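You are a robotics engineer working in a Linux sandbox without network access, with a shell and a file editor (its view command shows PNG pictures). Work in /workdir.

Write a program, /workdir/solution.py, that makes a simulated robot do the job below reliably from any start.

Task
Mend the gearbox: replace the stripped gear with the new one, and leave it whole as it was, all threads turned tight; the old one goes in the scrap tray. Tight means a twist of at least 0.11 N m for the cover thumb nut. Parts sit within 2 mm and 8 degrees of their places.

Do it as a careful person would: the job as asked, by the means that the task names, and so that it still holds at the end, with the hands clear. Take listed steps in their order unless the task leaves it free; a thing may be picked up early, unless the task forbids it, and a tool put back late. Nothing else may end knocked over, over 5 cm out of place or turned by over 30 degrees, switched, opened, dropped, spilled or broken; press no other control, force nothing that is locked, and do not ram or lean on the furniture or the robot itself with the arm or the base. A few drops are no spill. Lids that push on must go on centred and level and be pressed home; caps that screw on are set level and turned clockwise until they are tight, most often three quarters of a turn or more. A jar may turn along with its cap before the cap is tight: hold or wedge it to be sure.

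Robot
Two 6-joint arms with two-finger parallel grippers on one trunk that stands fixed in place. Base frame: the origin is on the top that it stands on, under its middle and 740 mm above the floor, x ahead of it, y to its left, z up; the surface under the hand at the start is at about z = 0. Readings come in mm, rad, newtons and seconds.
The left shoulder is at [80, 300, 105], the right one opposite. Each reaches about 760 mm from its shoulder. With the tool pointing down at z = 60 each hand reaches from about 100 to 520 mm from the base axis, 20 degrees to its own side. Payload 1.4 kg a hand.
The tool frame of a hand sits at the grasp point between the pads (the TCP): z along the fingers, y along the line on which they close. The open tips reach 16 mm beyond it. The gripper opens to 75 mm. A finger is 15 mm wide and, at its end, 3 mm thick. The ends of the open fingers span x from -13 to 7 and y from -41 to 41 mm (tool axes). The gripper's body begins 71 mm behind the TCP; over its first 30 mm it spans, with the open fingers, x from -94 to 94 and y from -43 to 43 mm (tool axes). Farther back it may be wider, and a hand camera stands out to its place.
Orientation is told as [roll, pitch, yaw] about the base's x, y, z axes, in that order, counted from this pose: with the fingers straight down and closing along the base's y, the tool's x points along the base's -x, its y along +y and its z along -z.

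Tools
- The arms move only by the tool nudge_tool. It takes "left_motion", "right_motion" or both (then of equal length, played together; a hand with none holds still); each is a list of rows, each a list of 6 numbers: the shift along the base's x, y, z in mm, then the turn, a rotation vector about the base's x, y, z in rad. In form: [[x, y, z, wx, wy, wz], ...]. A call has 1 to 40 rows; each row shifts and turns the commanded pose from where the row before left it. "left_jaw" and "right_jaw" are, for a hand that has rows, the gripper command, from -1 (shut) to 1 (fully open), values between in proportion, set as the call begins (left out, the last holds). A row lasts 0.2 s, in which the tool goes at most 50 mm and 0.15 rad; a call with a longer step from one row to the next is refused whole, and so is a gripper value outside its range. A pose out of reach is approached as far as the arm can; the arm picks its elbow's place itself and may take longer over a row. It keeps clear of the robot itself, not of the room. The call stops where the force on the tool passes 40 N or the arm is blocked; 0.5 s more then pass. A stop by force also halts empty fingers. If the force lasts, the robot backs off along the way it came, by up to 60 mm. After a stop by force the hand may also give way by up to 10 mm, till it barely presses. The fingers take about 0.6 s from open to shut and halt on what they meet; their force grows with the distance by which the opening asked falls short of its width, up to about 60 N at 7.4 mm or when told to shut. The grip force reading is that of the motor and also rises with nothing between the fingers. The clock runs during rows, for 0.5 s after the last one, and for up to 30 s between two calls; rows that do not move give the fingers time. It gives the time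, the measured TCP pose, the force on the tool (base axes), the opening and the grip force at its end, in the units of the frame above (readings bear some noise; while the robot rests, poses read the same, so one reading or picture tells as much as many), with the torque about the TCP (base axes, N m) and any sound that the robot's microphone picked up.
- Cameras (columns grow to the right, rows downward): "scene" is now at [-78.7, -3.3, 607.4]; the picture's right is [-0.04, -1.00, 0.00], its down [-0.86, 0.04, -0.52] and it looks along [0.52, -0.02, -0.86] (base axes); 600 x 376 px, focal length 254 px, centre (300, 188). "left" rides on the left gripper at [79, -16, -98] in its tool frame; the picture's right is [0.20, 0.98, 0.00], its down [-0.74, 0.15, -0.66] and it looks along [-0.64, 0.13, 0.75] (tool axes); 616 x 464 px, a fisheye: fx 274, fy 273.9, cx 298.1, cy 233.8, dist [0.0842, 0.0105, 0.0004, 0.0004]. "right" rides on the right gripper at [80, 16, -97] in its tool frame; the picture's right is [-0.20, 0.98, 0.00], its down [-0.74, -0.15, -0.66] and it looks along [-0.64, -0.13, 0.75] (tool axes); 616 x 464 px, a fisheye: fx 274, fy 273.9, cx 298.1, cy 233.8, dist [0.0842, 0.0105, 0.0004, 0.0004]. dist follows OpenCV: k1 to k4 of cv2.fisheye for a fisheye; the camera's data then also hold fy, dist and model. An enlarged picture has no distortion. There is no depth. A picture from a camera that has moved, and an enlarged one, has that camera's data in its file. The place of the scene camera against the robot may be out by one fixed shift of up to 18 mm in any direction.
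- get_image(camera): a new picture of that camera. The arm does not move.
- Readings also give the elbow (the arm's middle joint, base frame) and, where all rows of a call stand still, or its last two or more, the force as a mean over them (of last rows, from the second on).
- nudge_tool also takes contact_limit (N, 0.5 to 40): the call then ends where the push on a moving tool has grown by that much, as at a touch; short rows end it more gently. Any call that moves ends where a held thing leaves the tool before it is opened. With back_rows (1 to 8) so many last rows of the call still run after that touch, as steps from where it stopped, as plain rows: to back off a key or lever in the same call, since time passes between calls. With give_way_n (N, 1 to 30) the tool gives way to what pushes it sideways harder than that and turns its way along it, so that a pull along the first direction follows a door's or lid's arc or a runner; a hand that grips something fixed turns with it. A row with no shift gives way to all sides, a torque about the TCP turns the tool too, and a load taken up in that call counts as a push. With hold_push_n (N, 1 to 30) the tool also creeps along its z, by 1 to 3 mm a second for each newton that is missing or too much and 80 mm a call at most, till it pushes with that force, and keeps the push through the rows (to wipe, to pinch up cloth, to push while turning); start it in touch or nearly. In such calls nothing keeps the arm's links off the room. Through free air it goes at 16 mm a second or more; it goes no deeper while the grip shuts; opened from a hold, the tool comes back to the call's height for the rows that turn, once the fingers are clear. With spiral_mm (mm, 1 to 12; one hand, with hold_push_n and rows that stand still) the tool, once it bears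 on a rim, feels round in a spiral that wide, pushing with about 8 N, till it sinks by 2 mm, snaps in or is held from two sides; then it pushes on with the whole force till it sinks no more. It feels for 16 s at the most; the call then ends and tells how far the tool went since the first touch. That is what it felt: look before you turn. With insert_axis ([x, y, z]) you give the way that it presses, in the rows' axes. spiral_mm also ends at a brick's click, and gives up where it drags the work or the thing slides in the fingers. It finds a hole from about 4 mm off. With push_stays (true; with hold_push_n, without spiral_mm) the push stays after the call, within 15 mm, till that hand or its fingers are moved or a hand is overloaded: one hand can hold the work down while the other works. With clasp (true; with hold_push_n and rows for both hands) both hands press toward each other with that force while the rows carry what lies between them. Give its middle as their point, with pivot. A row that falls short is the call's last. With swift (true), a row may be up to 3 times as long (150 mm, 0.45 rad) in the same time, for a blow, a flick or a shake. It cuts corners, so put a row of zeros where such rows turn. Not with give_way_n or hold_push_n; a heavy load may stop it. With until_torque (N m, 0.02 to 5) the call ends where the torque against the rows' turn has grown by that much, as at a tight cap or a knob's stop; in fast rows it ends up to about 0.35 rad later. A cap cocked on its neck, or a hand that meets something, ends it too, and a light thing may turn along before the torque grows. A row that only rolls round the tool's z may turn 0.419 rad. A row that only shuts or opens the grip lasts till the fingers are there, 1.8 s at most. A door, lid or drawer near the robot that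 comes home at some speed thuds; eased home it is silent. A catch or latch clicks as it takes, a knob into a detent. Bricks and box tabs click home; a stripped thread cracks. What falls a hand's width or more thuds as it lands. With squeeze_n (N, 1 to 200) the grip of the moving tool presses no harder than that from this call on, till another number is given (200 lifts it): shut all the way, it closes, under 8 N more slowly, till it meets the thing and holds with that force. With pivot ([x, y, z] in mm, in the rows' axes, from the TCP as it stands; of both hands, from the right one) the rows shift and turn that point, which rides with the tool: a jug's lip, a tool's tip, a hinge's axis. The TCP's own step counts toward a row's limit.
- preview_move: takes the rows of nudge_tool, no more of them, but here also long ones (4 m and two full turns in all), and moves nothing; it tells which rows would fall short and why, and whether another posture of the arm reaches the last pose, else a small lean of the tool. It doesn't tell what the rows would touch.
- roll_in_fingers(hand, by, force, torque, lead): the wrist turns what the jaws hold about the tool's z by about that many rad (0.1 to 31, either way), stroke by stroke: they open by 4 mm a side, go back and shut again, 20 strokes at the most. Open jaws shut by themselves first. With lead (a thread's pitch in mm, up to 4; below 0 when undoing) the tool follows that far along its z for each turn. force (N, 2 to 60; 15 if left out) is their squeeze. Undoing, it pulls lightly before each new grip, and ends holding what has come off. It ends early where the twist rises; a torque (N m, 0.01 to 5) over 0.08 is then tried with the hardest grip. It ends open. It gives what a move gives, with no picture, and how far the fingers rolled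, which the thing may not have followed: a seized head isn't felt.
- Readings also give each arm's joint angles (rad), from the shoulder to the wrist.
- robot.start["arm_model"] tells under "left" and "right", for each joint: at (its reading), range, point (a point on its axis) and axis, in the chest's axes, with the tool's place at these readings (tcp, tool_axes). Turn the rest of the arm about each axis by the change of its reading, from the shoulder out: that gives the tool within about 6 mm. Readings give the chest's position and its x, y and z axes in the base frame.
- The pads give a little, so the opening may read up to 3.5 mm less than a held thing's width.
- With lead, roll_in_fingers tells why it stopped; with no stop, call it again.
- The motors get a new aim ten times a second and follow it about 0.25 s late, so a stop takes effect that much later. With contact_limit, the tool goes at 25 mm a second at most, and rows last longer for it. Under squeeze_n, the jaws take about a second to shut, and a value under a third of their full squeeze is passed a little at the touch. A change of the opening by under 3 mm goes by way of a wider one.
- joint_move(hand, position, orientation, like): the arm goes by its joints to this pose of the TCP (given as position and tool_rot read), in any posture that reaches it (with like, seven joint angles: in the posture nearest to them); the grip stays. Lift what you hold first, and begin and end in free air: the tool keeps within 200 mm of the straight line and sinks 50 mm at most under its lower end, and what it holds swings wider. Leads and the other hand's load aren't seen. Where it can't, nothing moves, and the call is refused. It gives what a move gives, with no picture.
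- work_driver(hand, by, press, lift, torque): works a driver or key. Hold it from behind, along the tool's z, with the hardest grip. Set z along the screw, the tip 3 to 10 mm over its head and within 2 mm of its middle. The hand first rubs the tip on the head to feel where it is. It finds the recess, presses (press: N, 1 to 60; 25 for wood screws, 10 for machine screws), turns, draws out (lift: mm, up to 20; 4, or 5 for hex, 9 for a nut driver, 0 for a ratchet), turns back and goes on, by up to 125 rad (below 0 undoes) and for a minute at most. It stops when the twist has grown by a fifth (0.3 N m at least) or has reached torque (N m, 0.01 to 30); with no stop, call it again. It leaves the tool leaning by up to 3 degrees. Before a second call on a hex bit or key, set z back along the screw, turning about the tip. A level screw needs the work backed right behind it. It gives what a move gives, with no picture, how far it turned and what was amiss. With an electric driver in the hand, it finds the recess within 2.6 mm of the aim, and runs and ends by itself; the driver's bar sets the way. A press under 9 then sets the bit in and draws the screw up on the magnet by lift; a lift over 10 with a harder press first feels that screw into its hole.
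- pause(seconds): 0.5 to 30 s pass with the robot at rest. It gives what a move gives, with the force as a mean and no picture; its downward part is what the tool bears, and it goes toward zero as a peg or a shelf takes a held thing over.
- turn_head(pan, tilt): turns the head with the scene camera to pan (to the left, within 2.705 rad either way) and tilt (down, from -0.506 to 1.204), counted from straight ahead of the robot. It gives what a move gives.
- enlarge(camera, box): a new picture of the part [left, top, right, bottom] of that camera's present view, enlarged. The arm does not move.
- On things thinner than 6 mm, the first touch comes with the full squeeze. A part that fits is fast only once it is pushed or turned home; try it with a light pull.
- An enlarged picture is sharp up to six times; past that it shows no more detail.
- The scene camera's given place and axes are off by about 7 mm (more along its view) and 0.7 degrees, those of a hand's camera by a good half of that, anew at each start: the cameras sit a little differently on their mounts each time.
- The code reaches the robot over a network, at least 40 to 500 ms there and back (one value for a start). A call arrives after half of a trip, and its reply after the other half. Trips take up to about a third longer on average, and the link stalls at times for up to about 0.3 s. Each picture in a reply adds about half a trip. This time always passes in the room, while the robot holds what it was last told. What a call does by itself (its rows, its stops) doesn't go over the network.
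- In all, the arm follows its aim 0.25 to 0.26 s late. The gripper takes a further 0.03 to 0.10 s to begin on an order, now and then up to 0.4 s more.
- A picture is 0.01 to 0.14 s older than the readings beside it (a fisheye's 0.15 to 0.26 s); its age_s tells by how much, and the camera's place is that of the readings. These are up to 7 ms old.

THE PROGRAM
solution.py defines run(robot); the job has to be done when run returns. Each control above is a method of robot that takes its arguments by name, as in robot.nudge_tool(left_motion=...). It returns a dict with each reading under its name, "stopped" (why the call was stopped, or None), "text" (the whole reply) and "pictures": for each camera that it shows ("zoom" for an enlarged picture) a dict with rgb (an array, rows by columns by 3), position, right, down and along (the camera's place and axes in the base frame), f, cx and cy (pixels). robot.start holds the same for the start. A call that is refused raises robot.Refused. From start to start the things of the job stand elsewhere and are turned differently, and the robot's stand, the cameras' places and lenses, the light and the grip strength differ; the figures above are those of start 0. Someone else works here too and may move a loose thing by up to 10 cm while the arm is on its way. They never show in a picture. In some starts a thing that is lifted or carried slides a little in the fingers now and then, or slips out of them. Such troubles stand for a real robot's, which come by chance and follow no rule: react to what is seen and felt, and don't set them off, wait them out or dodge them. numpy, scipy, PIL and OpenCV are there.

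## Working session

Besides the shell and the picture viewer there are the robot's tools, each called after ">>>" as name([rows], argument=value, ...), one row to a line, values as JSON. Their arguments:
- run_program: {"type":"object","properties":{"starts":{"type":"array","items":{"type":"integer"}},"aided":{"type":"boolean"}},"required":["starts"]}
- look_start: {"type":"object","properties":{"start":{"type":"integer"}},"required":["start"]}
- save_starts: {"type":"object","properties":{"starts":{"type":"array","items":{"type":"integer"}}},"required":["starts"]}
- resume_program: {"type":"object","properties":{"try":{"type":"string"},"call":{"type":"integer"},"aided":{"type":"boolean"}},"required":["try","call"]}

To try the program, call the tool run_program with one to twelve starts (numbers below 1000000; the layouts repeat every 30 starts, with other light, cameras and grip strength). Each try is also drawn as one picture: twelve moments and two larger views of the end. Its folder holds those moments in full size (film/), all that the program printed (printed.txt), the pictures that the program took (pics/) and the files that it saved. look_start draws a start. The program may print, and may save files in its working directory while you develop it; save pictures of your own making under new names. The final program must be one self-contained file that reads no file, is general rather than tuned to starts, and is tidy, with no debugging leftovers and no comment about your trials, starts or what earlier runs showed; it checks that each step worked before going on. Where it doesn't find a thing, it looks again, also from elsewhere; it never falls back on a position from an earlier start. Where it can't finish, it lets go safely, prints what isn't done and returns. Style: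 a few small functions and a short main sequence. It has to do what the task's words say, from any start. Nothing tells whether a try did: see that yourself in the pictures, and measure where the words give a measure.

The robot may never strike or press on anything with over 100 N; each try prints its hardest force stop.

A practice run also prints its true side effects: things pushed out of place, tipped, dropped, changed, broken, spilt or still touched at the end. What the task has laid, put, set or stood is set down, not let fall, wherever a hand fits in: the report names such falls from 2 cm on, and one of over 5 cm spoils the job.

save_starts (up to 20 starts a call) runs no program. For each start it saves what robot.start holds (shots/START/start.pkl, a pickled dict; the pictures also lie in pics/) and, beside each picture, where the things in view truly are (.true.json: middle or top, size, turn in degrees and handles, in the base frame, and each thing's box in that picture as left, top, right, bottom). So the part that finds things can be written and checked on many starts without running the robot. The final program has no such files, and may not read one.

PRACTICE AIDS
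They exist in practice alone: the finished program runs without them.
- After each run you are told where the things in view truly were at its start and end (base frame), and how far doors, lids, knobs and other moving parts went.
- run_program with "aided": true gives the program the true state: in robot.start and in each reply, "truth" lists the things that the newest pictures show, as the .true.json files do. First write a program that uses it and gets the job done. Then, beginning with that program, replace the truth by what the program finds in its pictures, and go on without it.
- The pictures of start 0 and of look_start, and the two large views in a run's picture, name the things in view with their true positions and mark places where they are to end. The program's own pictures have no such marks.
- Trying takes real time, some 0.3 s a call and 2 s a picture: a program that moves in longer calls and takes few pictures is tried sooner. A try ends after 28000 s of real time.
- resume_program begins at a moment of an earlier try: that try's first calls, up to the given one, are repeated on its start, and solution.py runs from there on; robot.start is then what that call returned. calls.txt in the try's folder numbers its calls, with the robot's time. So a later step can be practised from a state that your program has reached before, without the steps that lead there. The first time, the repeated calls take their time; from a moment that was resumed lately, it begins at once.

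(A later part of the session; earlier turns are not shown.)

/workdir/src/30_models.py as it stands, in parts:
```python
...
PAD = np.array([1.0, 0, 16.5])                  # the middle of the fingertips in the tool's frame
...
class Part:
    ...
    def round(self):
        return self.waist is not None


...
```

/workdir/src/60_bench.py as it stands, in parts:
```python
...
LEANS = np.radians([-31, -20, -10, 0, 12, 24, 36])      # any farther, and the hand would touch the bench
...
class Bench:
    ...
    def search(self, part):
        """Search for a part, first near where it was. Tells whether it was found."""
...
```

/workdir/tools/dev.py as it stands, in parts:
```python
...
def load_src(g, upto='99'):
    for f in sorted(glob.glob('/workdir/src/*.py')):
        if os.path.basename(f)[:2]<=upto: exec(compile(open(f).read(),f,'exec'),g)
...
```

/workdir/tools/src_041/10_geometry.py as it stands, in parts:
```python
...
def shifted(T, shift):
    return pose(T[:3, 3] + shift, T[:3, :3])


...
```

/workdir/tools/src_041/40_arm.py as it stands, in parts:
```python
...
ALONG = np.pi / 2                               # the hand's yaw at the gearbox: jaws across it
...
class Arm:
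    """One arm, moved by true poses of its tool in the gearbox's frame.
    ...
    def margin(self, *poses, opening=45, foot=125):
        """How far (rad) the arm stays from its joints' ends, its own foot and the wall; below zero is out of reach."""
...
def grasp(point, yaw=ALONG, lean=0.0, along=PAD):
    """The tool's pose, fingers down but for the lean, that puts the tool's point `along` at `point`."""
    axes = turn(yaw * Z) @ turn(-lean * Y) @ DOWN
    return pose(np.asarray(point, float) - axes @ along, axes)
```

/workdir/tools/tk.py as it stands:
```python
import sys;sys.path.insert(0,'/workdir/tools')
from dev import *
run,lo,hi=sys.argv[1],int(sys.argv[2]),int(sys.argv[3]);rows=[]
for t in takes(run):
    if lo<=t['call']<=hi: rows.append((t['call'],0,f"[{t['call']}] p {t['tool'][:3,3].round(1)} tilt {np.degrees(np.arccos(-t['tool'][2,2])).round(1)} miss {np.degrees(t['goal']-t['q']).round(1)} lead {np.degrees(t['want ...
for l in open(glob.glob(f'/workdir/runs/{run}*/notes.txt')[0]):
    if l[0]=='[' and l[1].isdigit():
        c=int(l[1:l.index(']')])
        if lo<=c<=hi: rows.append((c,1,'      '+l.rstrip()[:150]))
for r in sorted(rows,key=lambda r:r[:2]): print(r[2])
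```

View /workdir/view/a.png

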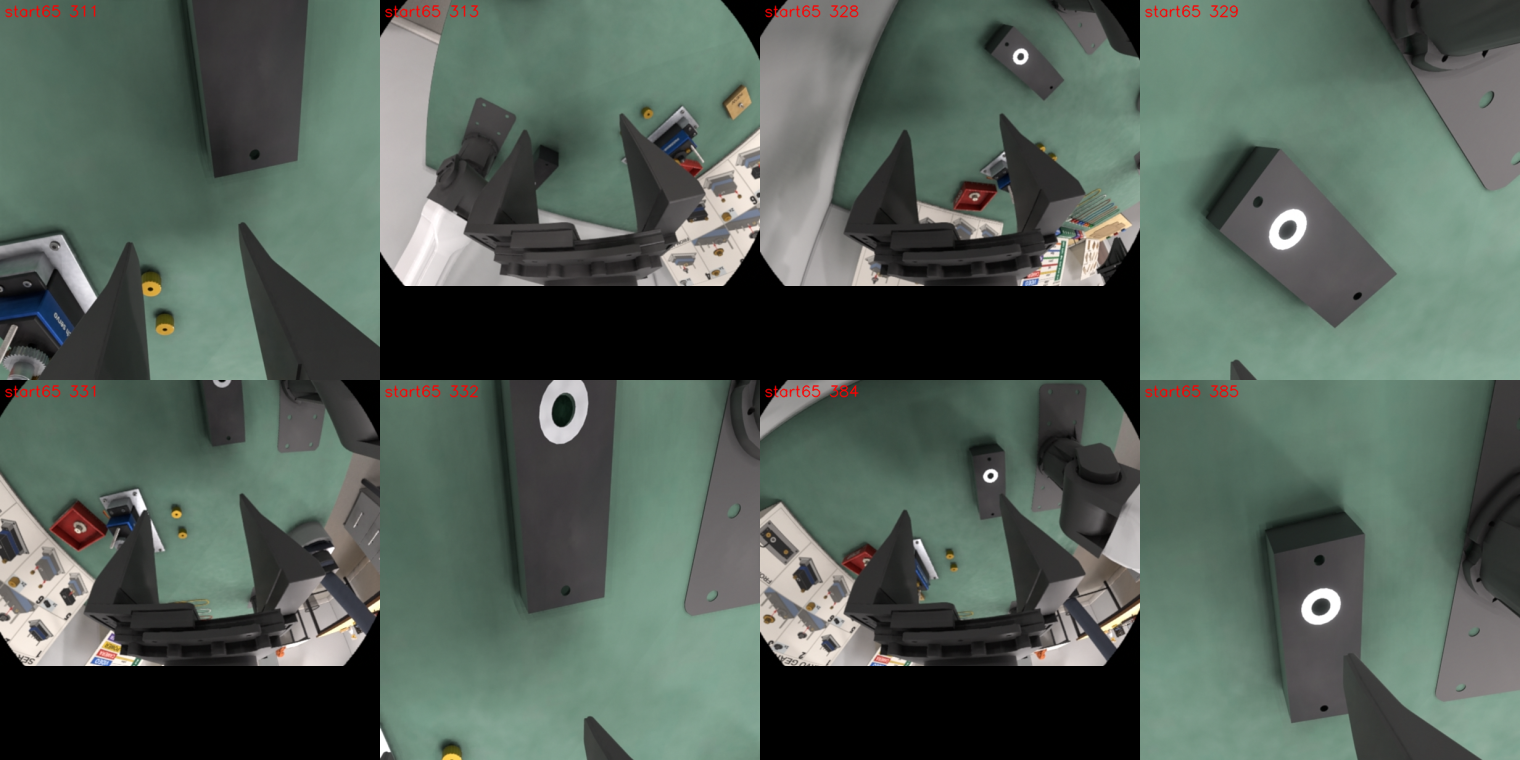

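```bash
cd /workdir; cat > /tmp/r.py <<'E'
import sys;sys.path.insert(0,'/workdir/tools')
from dev import *
def note(*a):pass
load_src(globals())
class R: start=pickle.load(open(sorted(glob.glob('shots/*/start.pkl'))[0],'rb'))
arm=Arm(R,'right');arm.wall=-445
print('    '+' '.join(f'{x:4d}' for x in range(120,601,40)))
for y in range(200,-441,-40):
    row=[]
    for x in range(120,601,40):
        ms=[arm.margin(T,shifted(T,40*Z),foot=80) for T in [grasp((x,y,21),ALONG,l,PAD-4*Z) for l in LEANS]]
        row.append(f'{ms[3]:4.1f}' if ms[3]>.025 else '  L ' if max(ms)>.025 else '  . ')
    print(f'{y:4d}',*row)
E
python3 /tmp/r.py; grep -h "set down" runs/041*/notes.txt runs/037*/notes.txt | grep cover | cut -c1-60; for d in runs/0[34]*_start*; do grep -H " hover " $d/notes.txt | grep -E "\] (inf|[1-9]\.[0-9]*) TRUE" | head -1; done | cut -c1-170
```

```text
     120  160  200  240  280  320  360  400  440  480  520  560  600
 200   L    L    L    L    L    L    L    .    .    .    .    .    . 
 160   L    L    L    L    L    L    L    L    .    .    .    .    . 
 120  0.0   L    L    L    L    L    L    L    L    .    .    .    . 
  80  0.2  0.2  0.1  0.1   L    L    L    L    L    L    .    .    . 
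  40  0.3  0.3  0.2  0.2  0.1  0.1   L    L    L    L    .    .    . 
   0  0.3  0.3  0.3  0.3  0.2  0.2  0.1   L    L    L    L    .    . 
 -40  0.4  0.4  0.4  0.3  0.3  0.3  0.2  0.1   L    L    L    .    . 
 -80  0.4  0.4  0.4  0.4  0.4  0.3  0.3  0.2  0.1   L    L    .    . 
-120  0.4  0.4  0.4  0.4  0.4  0.4  0.3  0.2  0.2   L    L    .    . 
-160  0.2  0.3  0.4  0.4  0.4  0.4  0.3  0.3  0.2  0.1   L    .    . 
-200  0.1  0.2  0.3  0.4  0.4  0.4  0.4  0.3  0.3  0.1   L    .    . 
-240   L   0.1  0.2  0.3  0.3  0.3  0.3  0.3  0.3  0.2   L    .    . 
-280   .   0.1  0.1  0.1  0.1  0.1  0.1  0.1  0.1  0.1  0.1   .    . 
-320   .    L    L    L    L    L    L    L    L    L    L    .    . 
-360   .    L    L    L    L    L    L    L    L    L    L    .    . 
-400   .    .    .    .    .    .    .    .    .    .    .    .    . 
-440   .    .    .    .    .    .    .    .    .    .    .    .    . 
[147] set down cover [-104.42  -96.72   -2.14] [1.2 2.4 7.4]
[141] set down cover [ -16.06 -152.33   -1.18] [2.9 1.5 6.8]
[152] set down cover [-119.53  -88.04   -2.46] [1.1 0.5 7.4]
[151] set down cover [ -48.77 -144.03   -1.3 ] [1.  1.7 5.9]
[137] set down cover [-57.77 144.62  -0.05] [2.6 2.1 5.8]
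[160] set down cover [-106.11  -96.65   -1.2 ] [-1.2 -0.1  9
[136] set down cover [110.19 -15.48   0.6 ] [1.8 1.6 4.4]
[142] set down cover [  46.13 -145.32    0.63] [1.4 0.2 7.9]
[149] set down cover [-96.74 112.71  -0.38] [1.  3.1 5.5]
[145] set down cover [-105.48  -95.71   -1.37] [1.4 1.5 8.7]
[144] set down cover [ -16.93 -152.15   -0.41] [-0.3  0.5  6
[145] set down cover [ -48.28 -145.21   -1.24] [1.8 2.2 6.7]
[150] set down cover True [  48.44 -144.04    0.31] [0.7 1.3
[158] set down cover True [ -14.28 -151.02   -1.01] [3.1 0.8
[142] set down cover True [-104.1    95.75   -0.63] [2.6 0.3
[142] set down cover True [-104.52  -97.91   -0.78] [ 0.  -0
[143] set down cover True [-105.17  -97.05   -0.74] [-0.9 -0
[142] set down cover True [ -17.77 -151.61   -1.26] [-1.3  0
[147] set down cover True [  47.35 -143.08    0.16] [1.5 0.7
[146] set down cover True [-105.07  -96.69   -1.31] [1.  1.6
[132] set down cover True [110.41 -54.96   0.23] [1.1 0.3 4.
[146] set down cover True [-97.02 110.09  -0.77] [-0.7 -1.  
[154] set down cover True [ -16.25 -152.59   -0.69] [ 2.6 -0
[141] set down cover True [ -31.96 -152.37   -1.18] [0.3 0.2
runs/030_start9/notes.txt:[220] hover output gear [80.14 31.48 -0.63] by [0. 0. 0. 0. 0. 0.] inf TRUE [123 116  14]t0
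runs/033_start0/notes.txt:[247] hover output gear [78.02 -8.63 -0.7 ] by [0. 0. 0. 0. 0. 0.] inf TRUE [ 70 -62  14]t0
runs/033_start1/notes.txt:[218] hover output gear [-73.22 111.    -1.64] by [0. 0. 0. 0. 0. 0.] inf TRUE 
runs/033_start10/notes.txt:[241] hover output gear [78.94 -8.21 -0.37] by [0. 0. 0. 0. 0. 0.] inf TRUE [134 -71  14]t0
runs/033_start17/notes.txt:[213] hover new gear [-128.78    3.63    9.45] by [-4.54  6.3   0.83  1.42  0.93  0.96] 1.08 TRUE [-121  -10    9]t124
runs/034_start14/notes.txt:[284] hover cover [ -15.04 -151.42   -0.08] by [0. 0. 0. 0. 0. 0.] inf TRUE [ -90 -198   17]t0
runs/034_start15/notes.txt:[190] hover new gear [85.79 12.03 -1.58] by [0. 0. 0. 0. 0. 0.] inf TRUE [60 85  7]t0
runs/034_start5/notes.txt:[349] hover thumb nut [-80.68 -15.2    0.05] by [0. 0. 0. 0. 0. 0.] inf TRUE [-80  29   7]t0 [-58 -66   7]t0
runs/035_start33/notes.txt:[199] hover new gear [-47.96  93.79  -2.31] by [0. 0. 0. 0. 0. 0.] inf TRUE [-14 142   7]t0
runs/035_start37/notes.txt:[296] hover cover [-104.35  -95.81   -1.03] by [0. 0. 0. 0. 0. 0.] inf TRUE [-172  -30   17]t0
runs/035_start42/notes.txt:[202] hover new gear [82.29 73.43 -1.43] by [0. 0. 0. 0. 0. 0.] inf TRUE [114 124   7]t0
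runs/038_start32/notes.txt:[492] hover thumb nut [48.31 33.42  2.3 ] by [0. 0. 0. 0. 0. 0.] inf TRUE [54 26  7]t90 [  0 -42  87]t0
runs/038_start45/notes.txt:[310] hover new gear [87.51 12.13 -1.64] by [0. 0. 0. 0. 0. 0.] inf TRUE [140 -11   7]t0
runs/038_start48/notes.txt:[381] hover output gear [-39.79  70.21  16.54] by [-0.8   1.18 -0.21  0.    0.04 -2.77] 1.29 TRUE [-47  62   9]t114
runs/040_start47/notes.txt:[268] hover new gear [-81.68  33.98   9.75] by [-18.25  10.83  -0.42   0.27   0.14   0.03] 2.36 TRUE [-64  20   7]t180
runs/040_start50/notes.txt:[202] hover stripped gear [-90.49   7.55   0.08] by [-3.52  0.91  1.57  0.33  0.37  0.48] 3.18 TRUE [-88   3  11]t0
runs/041_start65/notes.txt:[311] hover cover [-119.53  -88.04   -2.46] by [0. 0. 0. 0. 0. 0.] inf TRUE [-165 -173   17]t0
runs/041_start67/notes.txt:[279] hover cover [-57.77 144.62  -0.05] by [0. 0. 0. 0. 0. 0.] inf TRUE [ -3 157  17]t0
```

```bash
cd /workdir; awk -F'[][]' '$2>250 && $2<345' runs/041_start88/notes.txt | grep -v " look " | cut -c1-160; python3 tools/tk.py 041_start88 296 308 | grep "^\[" | cut -c1-160
```

```text
[251] hover output gear [78.3  -6.42  3.62] by [-0.94 -0.9  -1.04  2.83 -0.15 -0.24] 0.19 TRUE [78 -5 14]t0
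[262] touch True -3.2 [1.8 1.  4.2]
[264] closed 11.8 12.4
[268] gauge [-1.29 -0.58 25.49] by [-1.3  -0.58  0.    0.    0.    0.  ] 0.94 at [  0.71 -18.58  97.86] TRUE [  0 -20 113]t0
[271] gauge [-1.29 -0.58 25.49] by [0. 0. 0. 0. 0. 0.] 0.95 at [  0.69 -18.54  86.42] TRUE [  0 -20 102]t0
[281] aim [0. 0. 0.] at [-0.01 -0.08  2.11] -15.09
[282] dip [-1.21 -0.64 -1.96] [-3.8 -1.2  1. ]
[283] landed [-0.77 -0.62 -1.65] -15.13 TRUE [ -1 -22  88]t1
[290] aim [0. 0. 0.] at [-0.08  0.51  1.94] -15.11
[291] dip [-0.28  0.17 -2.39] [-4.5 -1.8  1.4]
[292] landed [ 0.1   0.51 -1.73] -15.11 TRUE [  0 -21  88]t1
[304] aim [ 0.  -0.2  0. ] at [-0.01 -0.22  2.25] -15.15
[305] dip [-1.07 -0.21 -2.62] [-1.6 -0.2  3.4]
[307] seat output gear [-0.23 -0.44 13.09] [ 4.28  2.23 10.41] TRUE [ -1 -22  87]t2
[309] seat output gear [ 0.8  -1.34 12.99] [-0.17  0.85 12.16] TRUE [  0 -23  87]t2
[311] seat output gear [ 1.16 -1.35 12.56] [-4.76 -1.34  7.68] TRUE [  0 -23  87]t3
[313] seat output gear [ 4.22 -1.75 13.01] [ 2.8   1.11 10.43] TRUE [  4 -23  87]t3
[315] seat output gear [ 4.95 -1.96 13.02] [-5.36 -2.21  7.14] TRUE [  4 -23  88]t3
[317] seat output gear [ 6.02 -1.67 13.2 ] [ 3.2   1.92 10.  ] TRUE [  5 -23  88]t4
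[317] TROUBLE fit the output gear does not go down TRUE [  5 -23  88]t4
[325] set down output gear [78.18 -7.09 -0.32] [3.5 2.9 5.8]
[330] identify output gear [ 79.42 -11.46   3.23] 3.0 0.25 [0.83 0.86 0.86] TRUE [79 -7 14]t0
[330] grip 0.0 [90.  0.] [ 0.3  70.21]
[332] hover output gear [79.03 -7.77  3.87] by [-0.39  3.69  0.64 -0.11 -0.45 -0.79] 0.11 TRUE [79 -7 14]t0
[341] touch True -1.9 [4.1 1.7 6.2]
[343] closed 12.1 12.4
[296] p [ -1.3 -22.   98.7] tilt 0.9 miss [ 0.1 -0.5  0.1 -0.2  0.2  0. ] lead [-0.   0.8  0.5 -0.3  0.1 -0.1] F [-3. -1. -1.]
[298] p [ -1.3 -21.5  99.6] tilt 0.6 miss [-0.1 -0.3 -0.1 -0.1 -0.1 -0. ] lead [ 0.1 -0.5  0.5 -0.5  0.2 -0. ] F [3. 2. 1.]
[299] p [ -0.9 -21.3 101.4] tilt 0.2 miss [-0.  -0.   0.1 -0.1 -0.1  0. ] lead [-0.  -0.7  0.4 -0.5  0.1 -0.1] F [ 1. -1. -2.]
[300] p [  0.2 -19.7 101.8] tilt 0.4 miss [-0.1  0.1  0.   0.3  0.1 -0. ] lead [-0.1 -0.7  0.5 -0.7 -0.2 -0. ] F [ 3.  1. -2.]
[302] p [ -0.6 -22.7 101.5] tilt 0.1 miss [ 0.1  0.  -0.1 -0.  -0.1 -0. ] lead [-0.1 -0.6  0.6  0.3 -0.1 -0.1] F [ 3.  2. -1.]
[303] p [ -0.6 -22.6 101.5] tilt 0.1 miss [ 0.   0.  -0.   0.1 -0.   0. ] lead [-0.  -0.6  0.5  0.3 -0.2 -0.1] F [2. 2. 0.]
[305] p [ -1.2 -21.4  96.7] tilt 1.1 miss [-0.   0.9 -0.  -0.1  0.1  0. ] lead [ 0.   0.6  0.4  0.4 -0.2 -0. ] F [-2. -0.  3.]
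[306] p [ -1.1 -20.8  96.6] tilt 1.5 miss [-0.1  1.8  1.7 -2.   0.1 -0. ] lead [ 0.1 -0.6  0.6 -0.4  0.1  0.2] F [ 4.  2. 10.]
[308] p [ -0.6 -23.1  97. ] tilt 1.5 miss [ 0.1  1.8  1.7 -2.1 -0.5 -0.9] lead [ 0.1  0.6  0.6 -0.4  0.2 -0.2] F [-0.  1. 12.]
```

```bash
cd /workdir; cat > /tmp/d.py <<'E'
import glob,re,numpy as np
R={}
for f in sorted(glob.glob('runs/03[57]*/notes.txt')+glob.glob('runs/04[01]*/notes.txt')):
    L=[l for l in open(f) if re.search(r'\] (dip|landed|seat|hover) ',l)];name=None
    for l,n in zip(L,L[1:]):
        if ' hover ' in l: name=l.split()[2]
        if ' dip ' in l and name!='thumb':
            z=float(re.findall(r'\[([^\]]*)\]',l)[1].split()[2])
            if ' seat ' in n: k='in' if float(re.findall(r'\[([^\]]*)\]',n)[1].split()[2])<9 else 'FALSE'
            else: k='top'
            R.setdefault((name,k),[]).append(z)
for k in sorted(R): print(k,len(R[k]),np.sort(R[k]).round(1)[[0,1,2,3,len(R[k])//2,-4,-3,-2,-1]] if len(R[k])>8 else np.sort(R[k]))
E
python3 /tmp/d.py
```

```text
('cover', 'in') 39 [-8.3 -7.1 -7.1 -7.  -6.3 -5.1 -4.6 -4.  -3. ]
('cover', 'top') 4 [-0.55 -0.45 -0.33  0.3 ]
('new', 'FALSE') 1 [-3.71]
('new', 'in') 40 [-8.4 -8.4 -8.2 -8.  -6.3 -4.7 -4.5 -4.3 -4.2]
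('new', 'top') 21 [-1.7 -1.2 -1.1 -1.1 -0.4  0.4  0.6  0.8  0.9]
('output', 'FALSE') 1 [-2.62]
('output', 'in') 41 [-8.7 -8.4 -8.  -7.9 -6.9 -5.5 -5.4 -4.8 -4.6]
('output', 'top') 26 [-2.4 -2.4 -2.1 -2.  -0.6  0.   0.1  0.2  0.6]
```

```bash
cd /workdir; ls; wc -l src/*; cat src/60_bench.py
```

```text
build.sh
exp.py
final.sh
pics
runs
shots
solution.py
src
start0
tools
view
   72 src/10_geometry.py
  225 src/20_vision.py
  140 src/30_models.py
  268 src/40_arm.py
  136 src/50_sight.py
  411 src/60_bench.py
  312 src/70_steps.py
   29 src/80_main.py
 1593 total


# ---------------------------------------------------------------- the work on the bench

CRUISE = 112.0                                  # the height of the fingertips on the way
LEANS = np.radians([-31, -20, -10, 0, 12, 24, 36])      # any farther, and the hand would touch the bench
STATIONS = [(0, 140), (0, -150), (-120, 20), (120, 0), (90, 220), (-110, 190), (-130, -170), (110, -190), (0, -270), (0, 290)]


class Bench:
    """The arm together with what it knows of the gearbox, the loose parts and the room around them."""

    def __init__(self, robot):
        self.arm, self.chart = Arm(robot, "right"), Chart()
        self.nuts, self.cover, self.output = [thumb_nut(stud) for stud in STUDS], gear_cover(), output_gear()
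        self.old, self.new = middle_gear("stripped gear", "other", True), middle_gear("new gear", "brass", False)

    def loose_parts(self, but=None):
        parts = (*self.nuts, self.cover, self.output, self.old, self.new)
        return [part for part in parts if part.place is not None and part is not but]

    def heights(self, but=None):
        return self.chart.heights(self.cover.fitted, self.loose_parts(but))

    def clearance(self, heights, T, opening):
        return self.chart.clearance(heights, carry(T, hand_points(opening)))

    def rise(self):
        """Go straight up to the height for travelling, slowly at first."""
        start = self.arm.tool
        height = max(CRUISE - carry(start, PAD)[2], 10)
        self.arm.move(*[shifted(start, h * Z) for h in (5, 12, 22, 36) if h < height], shifted(start, height * Z))

    def travel(self, target, **options):
        """Go up, across and down to the target, turning well away from the wall. Tells whether the tool got there."""
        arm = self.arm
        ups = [shifted(T, max(CRUISE - carry(T, PAD)[2], 0) * Z) for T in (arm.tool, target)]
        turning = length(step_between(*ups)[3:])
        if turning < 0.2 and length(carry(arm.tool, PAD)[:2] - carry(target, PAD)[:2]) < 8:
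            ups = []
        elif turning > 0.5:
            ups[1:1] = [shifted(T, (arm.wall + 140 - T[1, 3]) * Y) for T in ups if T[1, 3] < arm.wall + 140]
        arm.move(*ups, shifted(target, 4 * Z), target, **options)
        if not arm.reply["stopped"]:
            arm.settle(target, 4, 2)
        return length(arm.tool[:3, 3] - target[:3, 3]) < 14

    def reach(self, target, **options):
        if not self.travel(target, **options):
            raise Trouble("the arm did not get where it was sent")

    def blocks(self):
        return [corners(x, y, 0, z) for x, y, z in gearbox_blocks(self.cover.fitted)]

    def bodies(self, but=None):
        return [carry(part.place, part.hull) for part in self.loose_parts(but)]

    def hidden(self, picture, *bodies):
        """The pixels that show the hand, what it holds and these bodies."""
        arm = self.arm
        mask = finger_mask(picture, inverse(arm.camera), arm.gap)
        if arm.load:
            mask |= picture.covered_by(inverse(arm.camera) @ arm.load.held, arm.load.hull, grown=picture.focal[0] / 50)
        return mask | picture.covered_by(inverse(arm.eye), *bodies, grown=picture.focal[0] / 130)

    def all_but(self, part, picture, point):
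        """The pixels that show something known other than the part, which is near this point."""
        return self.hidden(picture, *self.bodies(part), *(self.blocks() if point[2] < DECK else []))

    def in_sight(self, heights, point, T):
        """Whether the camera, with the tool at T, has a free view of what lies at a point of the bench."""
        way = np.linspace(point, (T @ self.arm.camera)[:3, 3], 30)[7:]
        return self.chart.clearance(heights, np.vstack([circle(p, 12, DARK, 6)[:, :3] for p in way])) > 0

    # ------------------------------------------------------------ looking

    def find_gearbox(self):
        """Find the gearbox, and from then on work in its frame."""
        arm = self.arm
        arm.robot.nudge_tool(left_motion=[[-30, 15, 12, 0, 0, 0]] * 4)
        arm.move(shifted(arm.tool, 25 * Z), jaw=75)
        for station in [(290, -270), (290, -180), (210, -250), (350, -330), (220, -100), (250, -380)]:
            for attempt in range(3):
                arm.move(grasp((*station, 128)))
                picture = arm.picture(WIDE_VIEW)
                balance_white(picture)
                arm.calibrate(picture)
                T, share = find_gearbox(picture, arm.eye, self.hidden(picture))
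                note('lock', station, round(share, 2), Picture.cast) #dbg
                if share < 0.3:
                    break
                found = arm.eye @ T
                station = found[:2, 3] - (0, 90)
                if attempt and share > 0.5 and arm.camera_fit:
                    arm.first_bench = pose(found[:3, 3] * (1, 1, 0), turn(yaw_of(found) * Z))
                    arm.sighted(inverse(arm.camera @ T))
                    return self.look_round()
        raise Trouble("the gearbox was not found")

    def look_round(self):
        """Chart the bench around the gearbox."""
        self.survey()
        for yaw in (0.3, ALONG):
            self.travel(grasp(CRUISE * Z, yaw))
            self.look()
            self.survey()

    def look(self):
        """Correct the tool's pose by a picture of the gearbox under it."""
        arm = self.arm
        picture = arm.picture(WIDE_VIEW)
        hidden, best = self.hidden(picture), (None, 0.0)
        for reaches in [(10, 6, 4, 2.5, 2, 1.5), (24, 16, 10, 6, 4, 2.5, 2, 1.5)]:
            fit = fit_outline(picture, inverse(arm.eye), lambda eye: gearbox_outline(eye, self.cover.fitted),
                              np.repeat([0.3, 0.0015], 3) * reaches[0], reaches, hidden)
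            best = max(best, fit, key=lambda f: f[1])
            if best[1] > 0.6:
                break
        before = arm.tool #dbg
        if best[1] > 0.4:
            arm.sighted(inverse(arm.camera @ best[0]))
        note('look', round(best[1], 2), deg(step_between(before, arm.tool))) #dbg
        return best[1] > 0.4

    def survey(self, picture=None):
        """Enter the present view in the chart."""
        arm = self.arm
        picture = picture or arm.picture()
        known = picture.covered_by(inverse(arm.eye), *self.bodies(), grown=4)
        self.chart.enter(picture, arm.eye, self.hidden(picture, *self.blocks()), known)
        arm.wall = self.chart.edge()
        return picture

    def viewpoints(self, point):
        """Poses of the tool from which the camera sees a point of the bench at about 45 degrees."""
        point, heights = np.r_[point[:2], 0], self.heights()
        for lean, yaw in product(np.radians([0, 20]), np.radians([90, 45, 0, 135, -45, 180, -90])):
            T = grasp(point + turn(yaw * Z) @ (-125, 0, CRUISE), yaw, lean)
            blocked = behind_box(point[None], (T @ self.arm.camera)[:3, 3], np.array([-32, -62, 30]), np.array([32, 62, 100]))
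            if not blocked[0] and self.clearance(heights, T, 75) > 10 and self.arm.margin(T, opening=75) > 0.01:
                if self.arm.misses_itself(T):
                    yield T

    def views(self, point, *choice):
        """Go to a choice of the viewpoints of a point, and yield a picture from each."""
        for T in islice(self.viewpoints(point), *choice):
            if self.travel(T, jaw=None if self.arm.load else 75):
                yield self.survey()

    def sweep(self, first):
        """Look at the bench around `first`, then all over it, and then once more from other sides."""
        points = ([] if first is None else [first]) + STATIONS
        for side in (0, 1):
            for point in points:
                yield from self.views(point, side, side + 1)

    def candidates(self, part, picture):
        """The points of the bench at which something of the part's colour and size shows."""
        eye, hidden, points = self.arm.eye, self.hidden(picture, *self.blocks()), []
        mask = colour_of(part, picture) & ~hidden
        for pixel, area in blobs(cv2.dilate(mask.astype(np.uint8), np.ones((3, 3))), 30):
            point = on_level(picture, eye, pixel, part.face[:, 2].mean())
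            size = np.sqrt(area / np.pi) * length(point - eye[:3, 3]) / picture.focal[0] / part.radius
            around = picture.pixel(carry(inverse(eye), circle(point, 1.5 * part.radius + 8, DARK)[:, :3]))
            on_mat = picture.sample(around, picture.coloured("mat") | picture.coloured("red") | hidden).mean() > 0.55
            taken = any(length(other.place[:2, 3] - point[:2]) < other.radius + 4 and other.colour == part.colour
                        for other in self.loose_parts(part) if other.round)
            if 0.45 < size < 1.7 and on_mat and not taken and length(point - eye[:3, 3]) < 480:
                points.append(point * (1, 1, 0))
        return points

    def identify(self, part, point):
        """Fit the part, in every way that it can lie, to a close-up of a point. Returns its pose and the misfit."""
        picture = self.arm.close_up(point + 7 * Z, part.radius + 20)
        eye, hidden = self.arm.eye, self.all_but(part, picture, point)
        fits = [match(part, picture, eye, guess, (6, 6, 4, 0.05, 0.05, 0.3), hidden) for guess in stances(part, point)]
        place, misfit = min(fits, key=lambda fit: fit[1] - 0.15 * bore_shows(part, picture, inverse(eye) @ fit[0])) #dbg
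        note('identify', part.name, place[:3, 3], np.degrees(tilt_of(place)).round(), round(misfit, 2), np.sort([f[1] for f in fits])[1:4], truth(self, part)) #dbg
        return min(fits, key=lambda fit: fit[1] - 0.15 * bore_shows(part, picture, inverse(eye) @ fit[0]))

    def inspect(self, part, point):
        """See from the side whether the part lies near this point, and how."""
        for wide in self.views(point, 2):
            for found in [p for p in self.candidates(part, wide) if length((p - point)[:2]) < 30]:
                place, misfit = self.identify(part, found)
                if misfit < 0.45:
                    part.place = place
                    self.survey(wide)
                    return True
        return False

    def on_cover(self, nut):
        """See whether a loose nut lies on the cover."""
        self.reach(grasp(CRUISE * Z), jaw=75)
        self.look()
        fits = [self.identify(nut, np.array([0, y, COVER_TOP])) for y in (-33, -11, 11, 33)]
        for place, misfit in sorted(fits, key=lambda fit: fit[1]):
            if misfit < 0.6 and all(length(carry(place, 7 * Z)[:2] - other.seat[:2]) > 10 for other in self.nuts if other.fitted):
                nut.place = place
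                return True
        return False

    def search(self, part):
        """Search for a part, first near where it was. Tells whether it was found."""
        near = part.seen if part.place is None else part.place[:3, 3]
        part.place, part.seen, tried = None, near, []
        if part in self.nuts and self.cover.fitted and near is not None and near[2] > DECK and self.on_cover(part):
            return True
        if near is not None and self.inspect(part, near):
            return True
        for picture in self.sweep(near):
            points = [p for p in self.candidates(part, picture) if all(length(p - other) > 15 for other in tried)]
            for misfit, point in sorted([(self.identify(part, p)[1], p) for p in points], key=lambda fit: fit[0]):
                if misfit < 1.0:
                    tried.append(point)
                    if self.inspect(part, point):
                        return True
        return False

    def find(self, part):
        if not self.search(part):
            raise Trouble(f"the {part.name} was not found")

    def sits(self, part):
        """Look whether the part is in its place on the gearbox."""
        arm = self.arm
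        self.reach(grasp(part.seat * (1, 1, 0) + CRUISE * Z), jaw=75)
        self.look()
        picture = arm.close_up(part.seat + part.face.mean(0), 25)
        note('SITS?', part.name, truth(self, part)) #dbg
        if part.colour == "brass":
            place, misfit = match(part, picture, arm.eye, pose(part.seat), (1, 1, 3, 0.02, 0.02, 0.1), self.hidden(picture))
            note('sits', place[:3, 3] - part.seat, misfit) #dbg
            return misfit < 0.7 and length((place[:3, 3] - part.seat) * (1, 1, 0.3)) < 3
        if not part.mark:
            return not self.search(part)
        shift, likeness = find_mark(picture, inverse(arm.eye) @ pose(part.seat), part.mark, 4)
        note('sits', shift, likeness) #dbg
        return likeness > 0.6 and length(shift) < 2

    def gauge(self):
        """Measure where the part sits between the fingers."""
        arm, part = self.arm, self.arm.load
        picture = arm.close_up(carry(arm.tool @ part.held, part.face.mean(0)), 22) if part.round else arm.picture(WIDE_VIEW)
        seen, hidden = inverse(arm.camera) @ part.held, finger_mask(picture, inverse(arm.camera), arm.gap)
        before = part.held #dbg
        if not part.round:
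            seen, share = fit_outline(picture, seen, cover_outline, (3, 1, 3, 0.05, 0.01, 0.01), (10, 7, 4, 2.5, 1.5, 1.5), hidden)
            part.held = arm.camera @ seen if share > 0.6 else part.held
            likeness = share #dbg
        elif part.mark:
            shift, likeness = find_mark(picture, seen, part.mark, 6)
            part.held = part.held @ pose(shift * (likeness > 0.7))
        else:
            near = picture.covered_by(seen, part.face, grown=picture.focal[0] / 30)
            mask = largest_patch(binary_opening(picture.coloured(part.colour) & near & ~hidden, np.ones((3, 3))))
            plain, slid, tipped = (fit_hull(picture, arm.camera, mask, part.held, part.face, (3, 0.2, z, 0.005, tilt, 0.001), hidden)
                                   for z, tilt in [(0.1, 0.02), (3, 0.02), (3, 0.3)])
            held, misfit = tipped if tipped[1] < slid[1] - 0.12 else plain
            part.held = held if misfit < 0.8 else part.held
            likeness = misfit #dbg
        note('gauge', part.held[:3, 3], 'by', deg(step_between(before, part.held)), round(likeness, 2), 'at', arm.carried, truth(self, part)) #dbg

    # ------------------------------------------------------------ picking up and setting down

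    def grip_on(self, part, yaw, lean):
        """The tool's pose on a part that lies on the bench, the width there and the height of what is under the tips."""
        if tilt_of(part.place) < 0.4:
            return grasp(carry(part.place, (part.neck + 4) * Z), yaw, lean, PAD - 4 * Z), part.width, part.place[2, 3] + part.ledge
        hull, T = carry(part.place, part.hull), grasp(carry(part.place, part.waist * Z), yaw, lean, PAD - 4.5 * Z)
        across = carry(inverse(T), hull)[:, 1]
        return T @ pose((across.max() + across.min()) / 2 * Y), 0.9 * np.ptp(across), hull[:, 2].min()

    def choose_grip(self, part):
        """The yaw and lean of the best grip: clear, within reach, and such that the part can be set down upright."""
        axis, heights, choices = part.place[:3, 2], self.heights(part), []
        if not part.round:
            yaws = [yaw_of(part.place) + ALONG]
        elif length(axis[:2]) > 0.4:
            yaws = np.arctan2(axis[1], axis[0]) + np.arange(4) * np.pi / 2
        else:
            yaws = np.arange(24) * np.pi / 12
        for yaw, lean in product(yaws, LEANS):
            T, width, _ = self.grip_on(part, yaw, lean)
            askew = np.arccos(-T[:3, 2] @ axis) if tilt_of(part.place) > 0.4 else 0.2 * abs(lean)
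            cramped = max(6 - self.clearance(heights, T, width + 11), 0)
            cramped += 2 * (not self.in_sight(heights, part.place[:3, 3], shifted(T, 35 * Z)))
            choices.append((20 * askew + cramped + (lean != 0) + 0.1 * abs(wrapped(yaw - ALONG)), yaw, lean, T))
        best, least = None, np.inf
        for cost, yaw, lean, T in sorted(choices, key=lambda choice: choice[0]):
            margin = self.arm.margin(T, shifted(T, 40 * Z), foot=80) if cost < least else 0
            if margin > 0.025 and cost + 15 * max(0.3 - margin, 0) < least and self.arm.misses_itself(T):
                best, least = (yaw, lean), cost + 15 * max(0.3 - margin, 0)
                info = margin, self.clearance(heights, T, width + 11) #dbg
        if best is None:
            raise Trouble(f"the {part.name} is out of reach")
        note('grip', round(least, 1), np.degrees(best), np.array(info)) #dbg
        return best

    def close_on(self, part, place, width):
        """Shut the fingers on a part at this place."""
        arm = self.arm
        arm.jaws(0, 20 if part.round else 30, rest=2)
        note('closed', arm.gap, width) #dbg
        if abs(arm.gap - width) > 2.5:
            arm.jaws(width + 11)
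            part.place, part.seen = None, place[:3, 3]
            raise Trouble(f"the fingers missed the {part.name}")
        held = inverse(arm.tool) @ place
        part.held, part.gap, part.place, arm.load = shifted(held, -carry(held, part.hull.mean(0))[1] * Y), arm.gap, None, part

    def hover(self, part, yaw, lean, allowed):
        """Go over a part and correct its place by a close look. Tells whether it lies there as it was seen."""
        arm = self.arm
        T, width, _ = self.grip_on(part, yaw, lean)
        self.reach(shifted(T, (carry(part.place, part.hull)[:, 2].max() + 24 - carry(T, PAD)[2]) * Z), jaw=max(width + 11, 45))
        picture = arm.close_up(carry(part.place, part.face.mean(0)), part.radius + 15)
        hidden = self.all_but(part, picture, part.place[:3, 3])
        place, misfit = match(part, picture, arm.eye, part.place, (5, 5, 1, 0.02, 0.02, 0.1), hidden)
        note('hover', part.name, place[:3, 3], 'by', deg(step_between(part.place, place)), round(misfit, 2), truth(self, part)) #dbg
        if misfit < 0.7:
            part.place = place if tilt_of(place) > 0.4 else pose(place[:3, 3], turn(yaw_of(place) * Z))
        return misfit < allowed or not self.in_sight(self.heights(part), part.place[:3, 3], arm.tool)

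    def pick(self, part):
        """Take a part from the bench, however it lies. The fingertips feel for its height."""
        arm = self.arm
        for again, allowed in enumerate((0.3, 0.7, 0.7)):
            if again or part.place is None:
                self.find(part)
            yaw, lean = self.choose_grip(part)
            if self.hover(part, yaw, lean, allowed):
                break
        else:
            raise Trouble(f"the {part.name} was not where it had been seen")
        yaw = yaw if part.round else yaw_of(part.place) + ALONG
        eye, (T, width, floor) = arm.eye[:3, 3], self.grip_on(part, yaw, lean)
        touch = shifted(T, (floor - carry(T, hand_points(0))[:, 2].min()) * Z)
        onto_disc = part.ledge and tilt_of(part.place) < 0.4
        arm.move(shifted(touch, (part.hull[:, 2].max() + 8) * Z), jaw=2 * part.radius - 5.5 if onto_disc else width + 11)
        arm.settle(shifted(touch, (part.hull[:, 2].max() + 5) * Z), 1.0, 2)
        arm.move(shifted(touch, 3 * Z), pace=8)
        felt = arm.sink(shifted(touch, -14 * Z))
        higher = arm.tool[2, 3] - touch[2, 3]
        note('touch', felt, round(higher, 2), arm.force) #dbg
        if not felt or higher > 7:
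            part.place, part.seen = None, part.place[:3, 3]
            raise Trouble(f"the fingertips did not find the bench beside the {part.name}")
        sight = part.place[:3, 3] - eye
        part.place = shifted(part.place, sight * higher / sight[2])
        T = self.grip_on(part, yaw, lean)[0]
        arm.move(shifted(T, max(arm.tool[2, 3] + 1 - T[2, 3], 0) * Z))
        if arm.tool[2, 3] > T[2, 3] + 4:
            arm.sink(shifted(T, Z))
        self.close_on(part, part.place, width)
        arm.move(shifted(arm.tool, 25 * Z), pace=8)

    def fetch(self, part):
        """Take a part so that it stands upright in the upright hand, setting it down in between if need be."""
        for _ in range(6):
            if self.arm.load is part and part.held[2, 2] < -np.cos(0.15) and abs(part.gap - part.width) < 2.5:
                return
            if self.arm.load is part:
                self.park(part)
            self.pick(part)
        raise Trouble(f"the {part.name} could not be stood upright")

    def release_at(self, part, point, yaw):
        """The tool's pose that sets the held part down over a point, as upright as the hand can."""
        T = grasp(point, yaw, np.clip(righting_lean(part.held), LEANS[0], LEANS[-1]), part.held[:3, 3])
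        lowest = min(carry(T @ part.held, part.hull)[:, 2].min(), carry(T, hand_points(0))[:, 2].min())
        return shifted(T, (point[2] - lowest) * Z)

    def park(self, part):
        """Set the held part down on a free, handy spot near the gearbox; one that will topple needs room for another grip."""
        arm, heights = self.arm, self.heights()
        room = self.chart.CELL * distance_transform_edt(heights == 0)
        spots = self.chart.cells[::2, ::2][room[::2, ::2] > part.radius + (26 if part.round else 16)]
        awkward = np.maximum(np.abs(length(arm.from_foot(spots)) - 325) - 100, 0) + np.maximum(arm.wall + 170 - spots[:, 1], 0)
        spots = spots[np.argsort(length(spots * (1, 0.8, 0) + (15, 10, 0)) + 0.7 * awkward)[:500]]
        topples = tilt_of(self.release_at(part, 0 * Z, 0) @ part.held) > 0.2
        for sides, yaw, spot in product([(0, np.pi), ()] if topples else [()], np.radians([90, 45, 0, -45, 135]), spots):
            T = self.release_at(part, spot, yaw)
            if (self.clearance(heights, T, part.width + 11) > 8 and self.clearance(heights, T, 45) > 8
                    and all(self.in_sight(heights, spot, grasp(spot + 25 * Z, yaw + side, LEANS[-1])) for side in sides)
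                    and arm.margin(T, shifted(T, 60 * Z), grasp(spot + 40 * Z)) > 0.15):
                return self.set_down(part, T)
        raise Trouble(f"there is no room for the {part.name}")

    def set_down(self, part, T):
        """Lower the held part until it stands, and let go."""
        arm = self.arm
        self.reach(shifted(T, 7 * Z))
        arm.sink(shifted(T, -16 * Z), 2.5)
        note('set down', part.name, (arm.tool @ part.held)[:3, 3], arm.force) #dbg
        place = arm.tool @ part.held
        stands = tilt_of(place) < 0.4 and abs(arm.tool[2, 3] - T[2, 3]) < 6
        part.place, part.seen = pose(place[:3, 3], turn(yaw_of(place) * Z)) if stands else None, place[:3, 3]
        self.let_go()

    def let_go(self):
        """Open the fingers a little and draw them straight up."""
        arm = self.arm
        arm.load = None
        arm.move(arm.tool, jaw=arm.gap + 11, rest=3, free=False)
        self.rise()


def righting_lean(held):
    """The lean of the tool at which a part, held like this, stands upright."""
    return -np.arctan2(held[0, 2], -held[2, 2])
```

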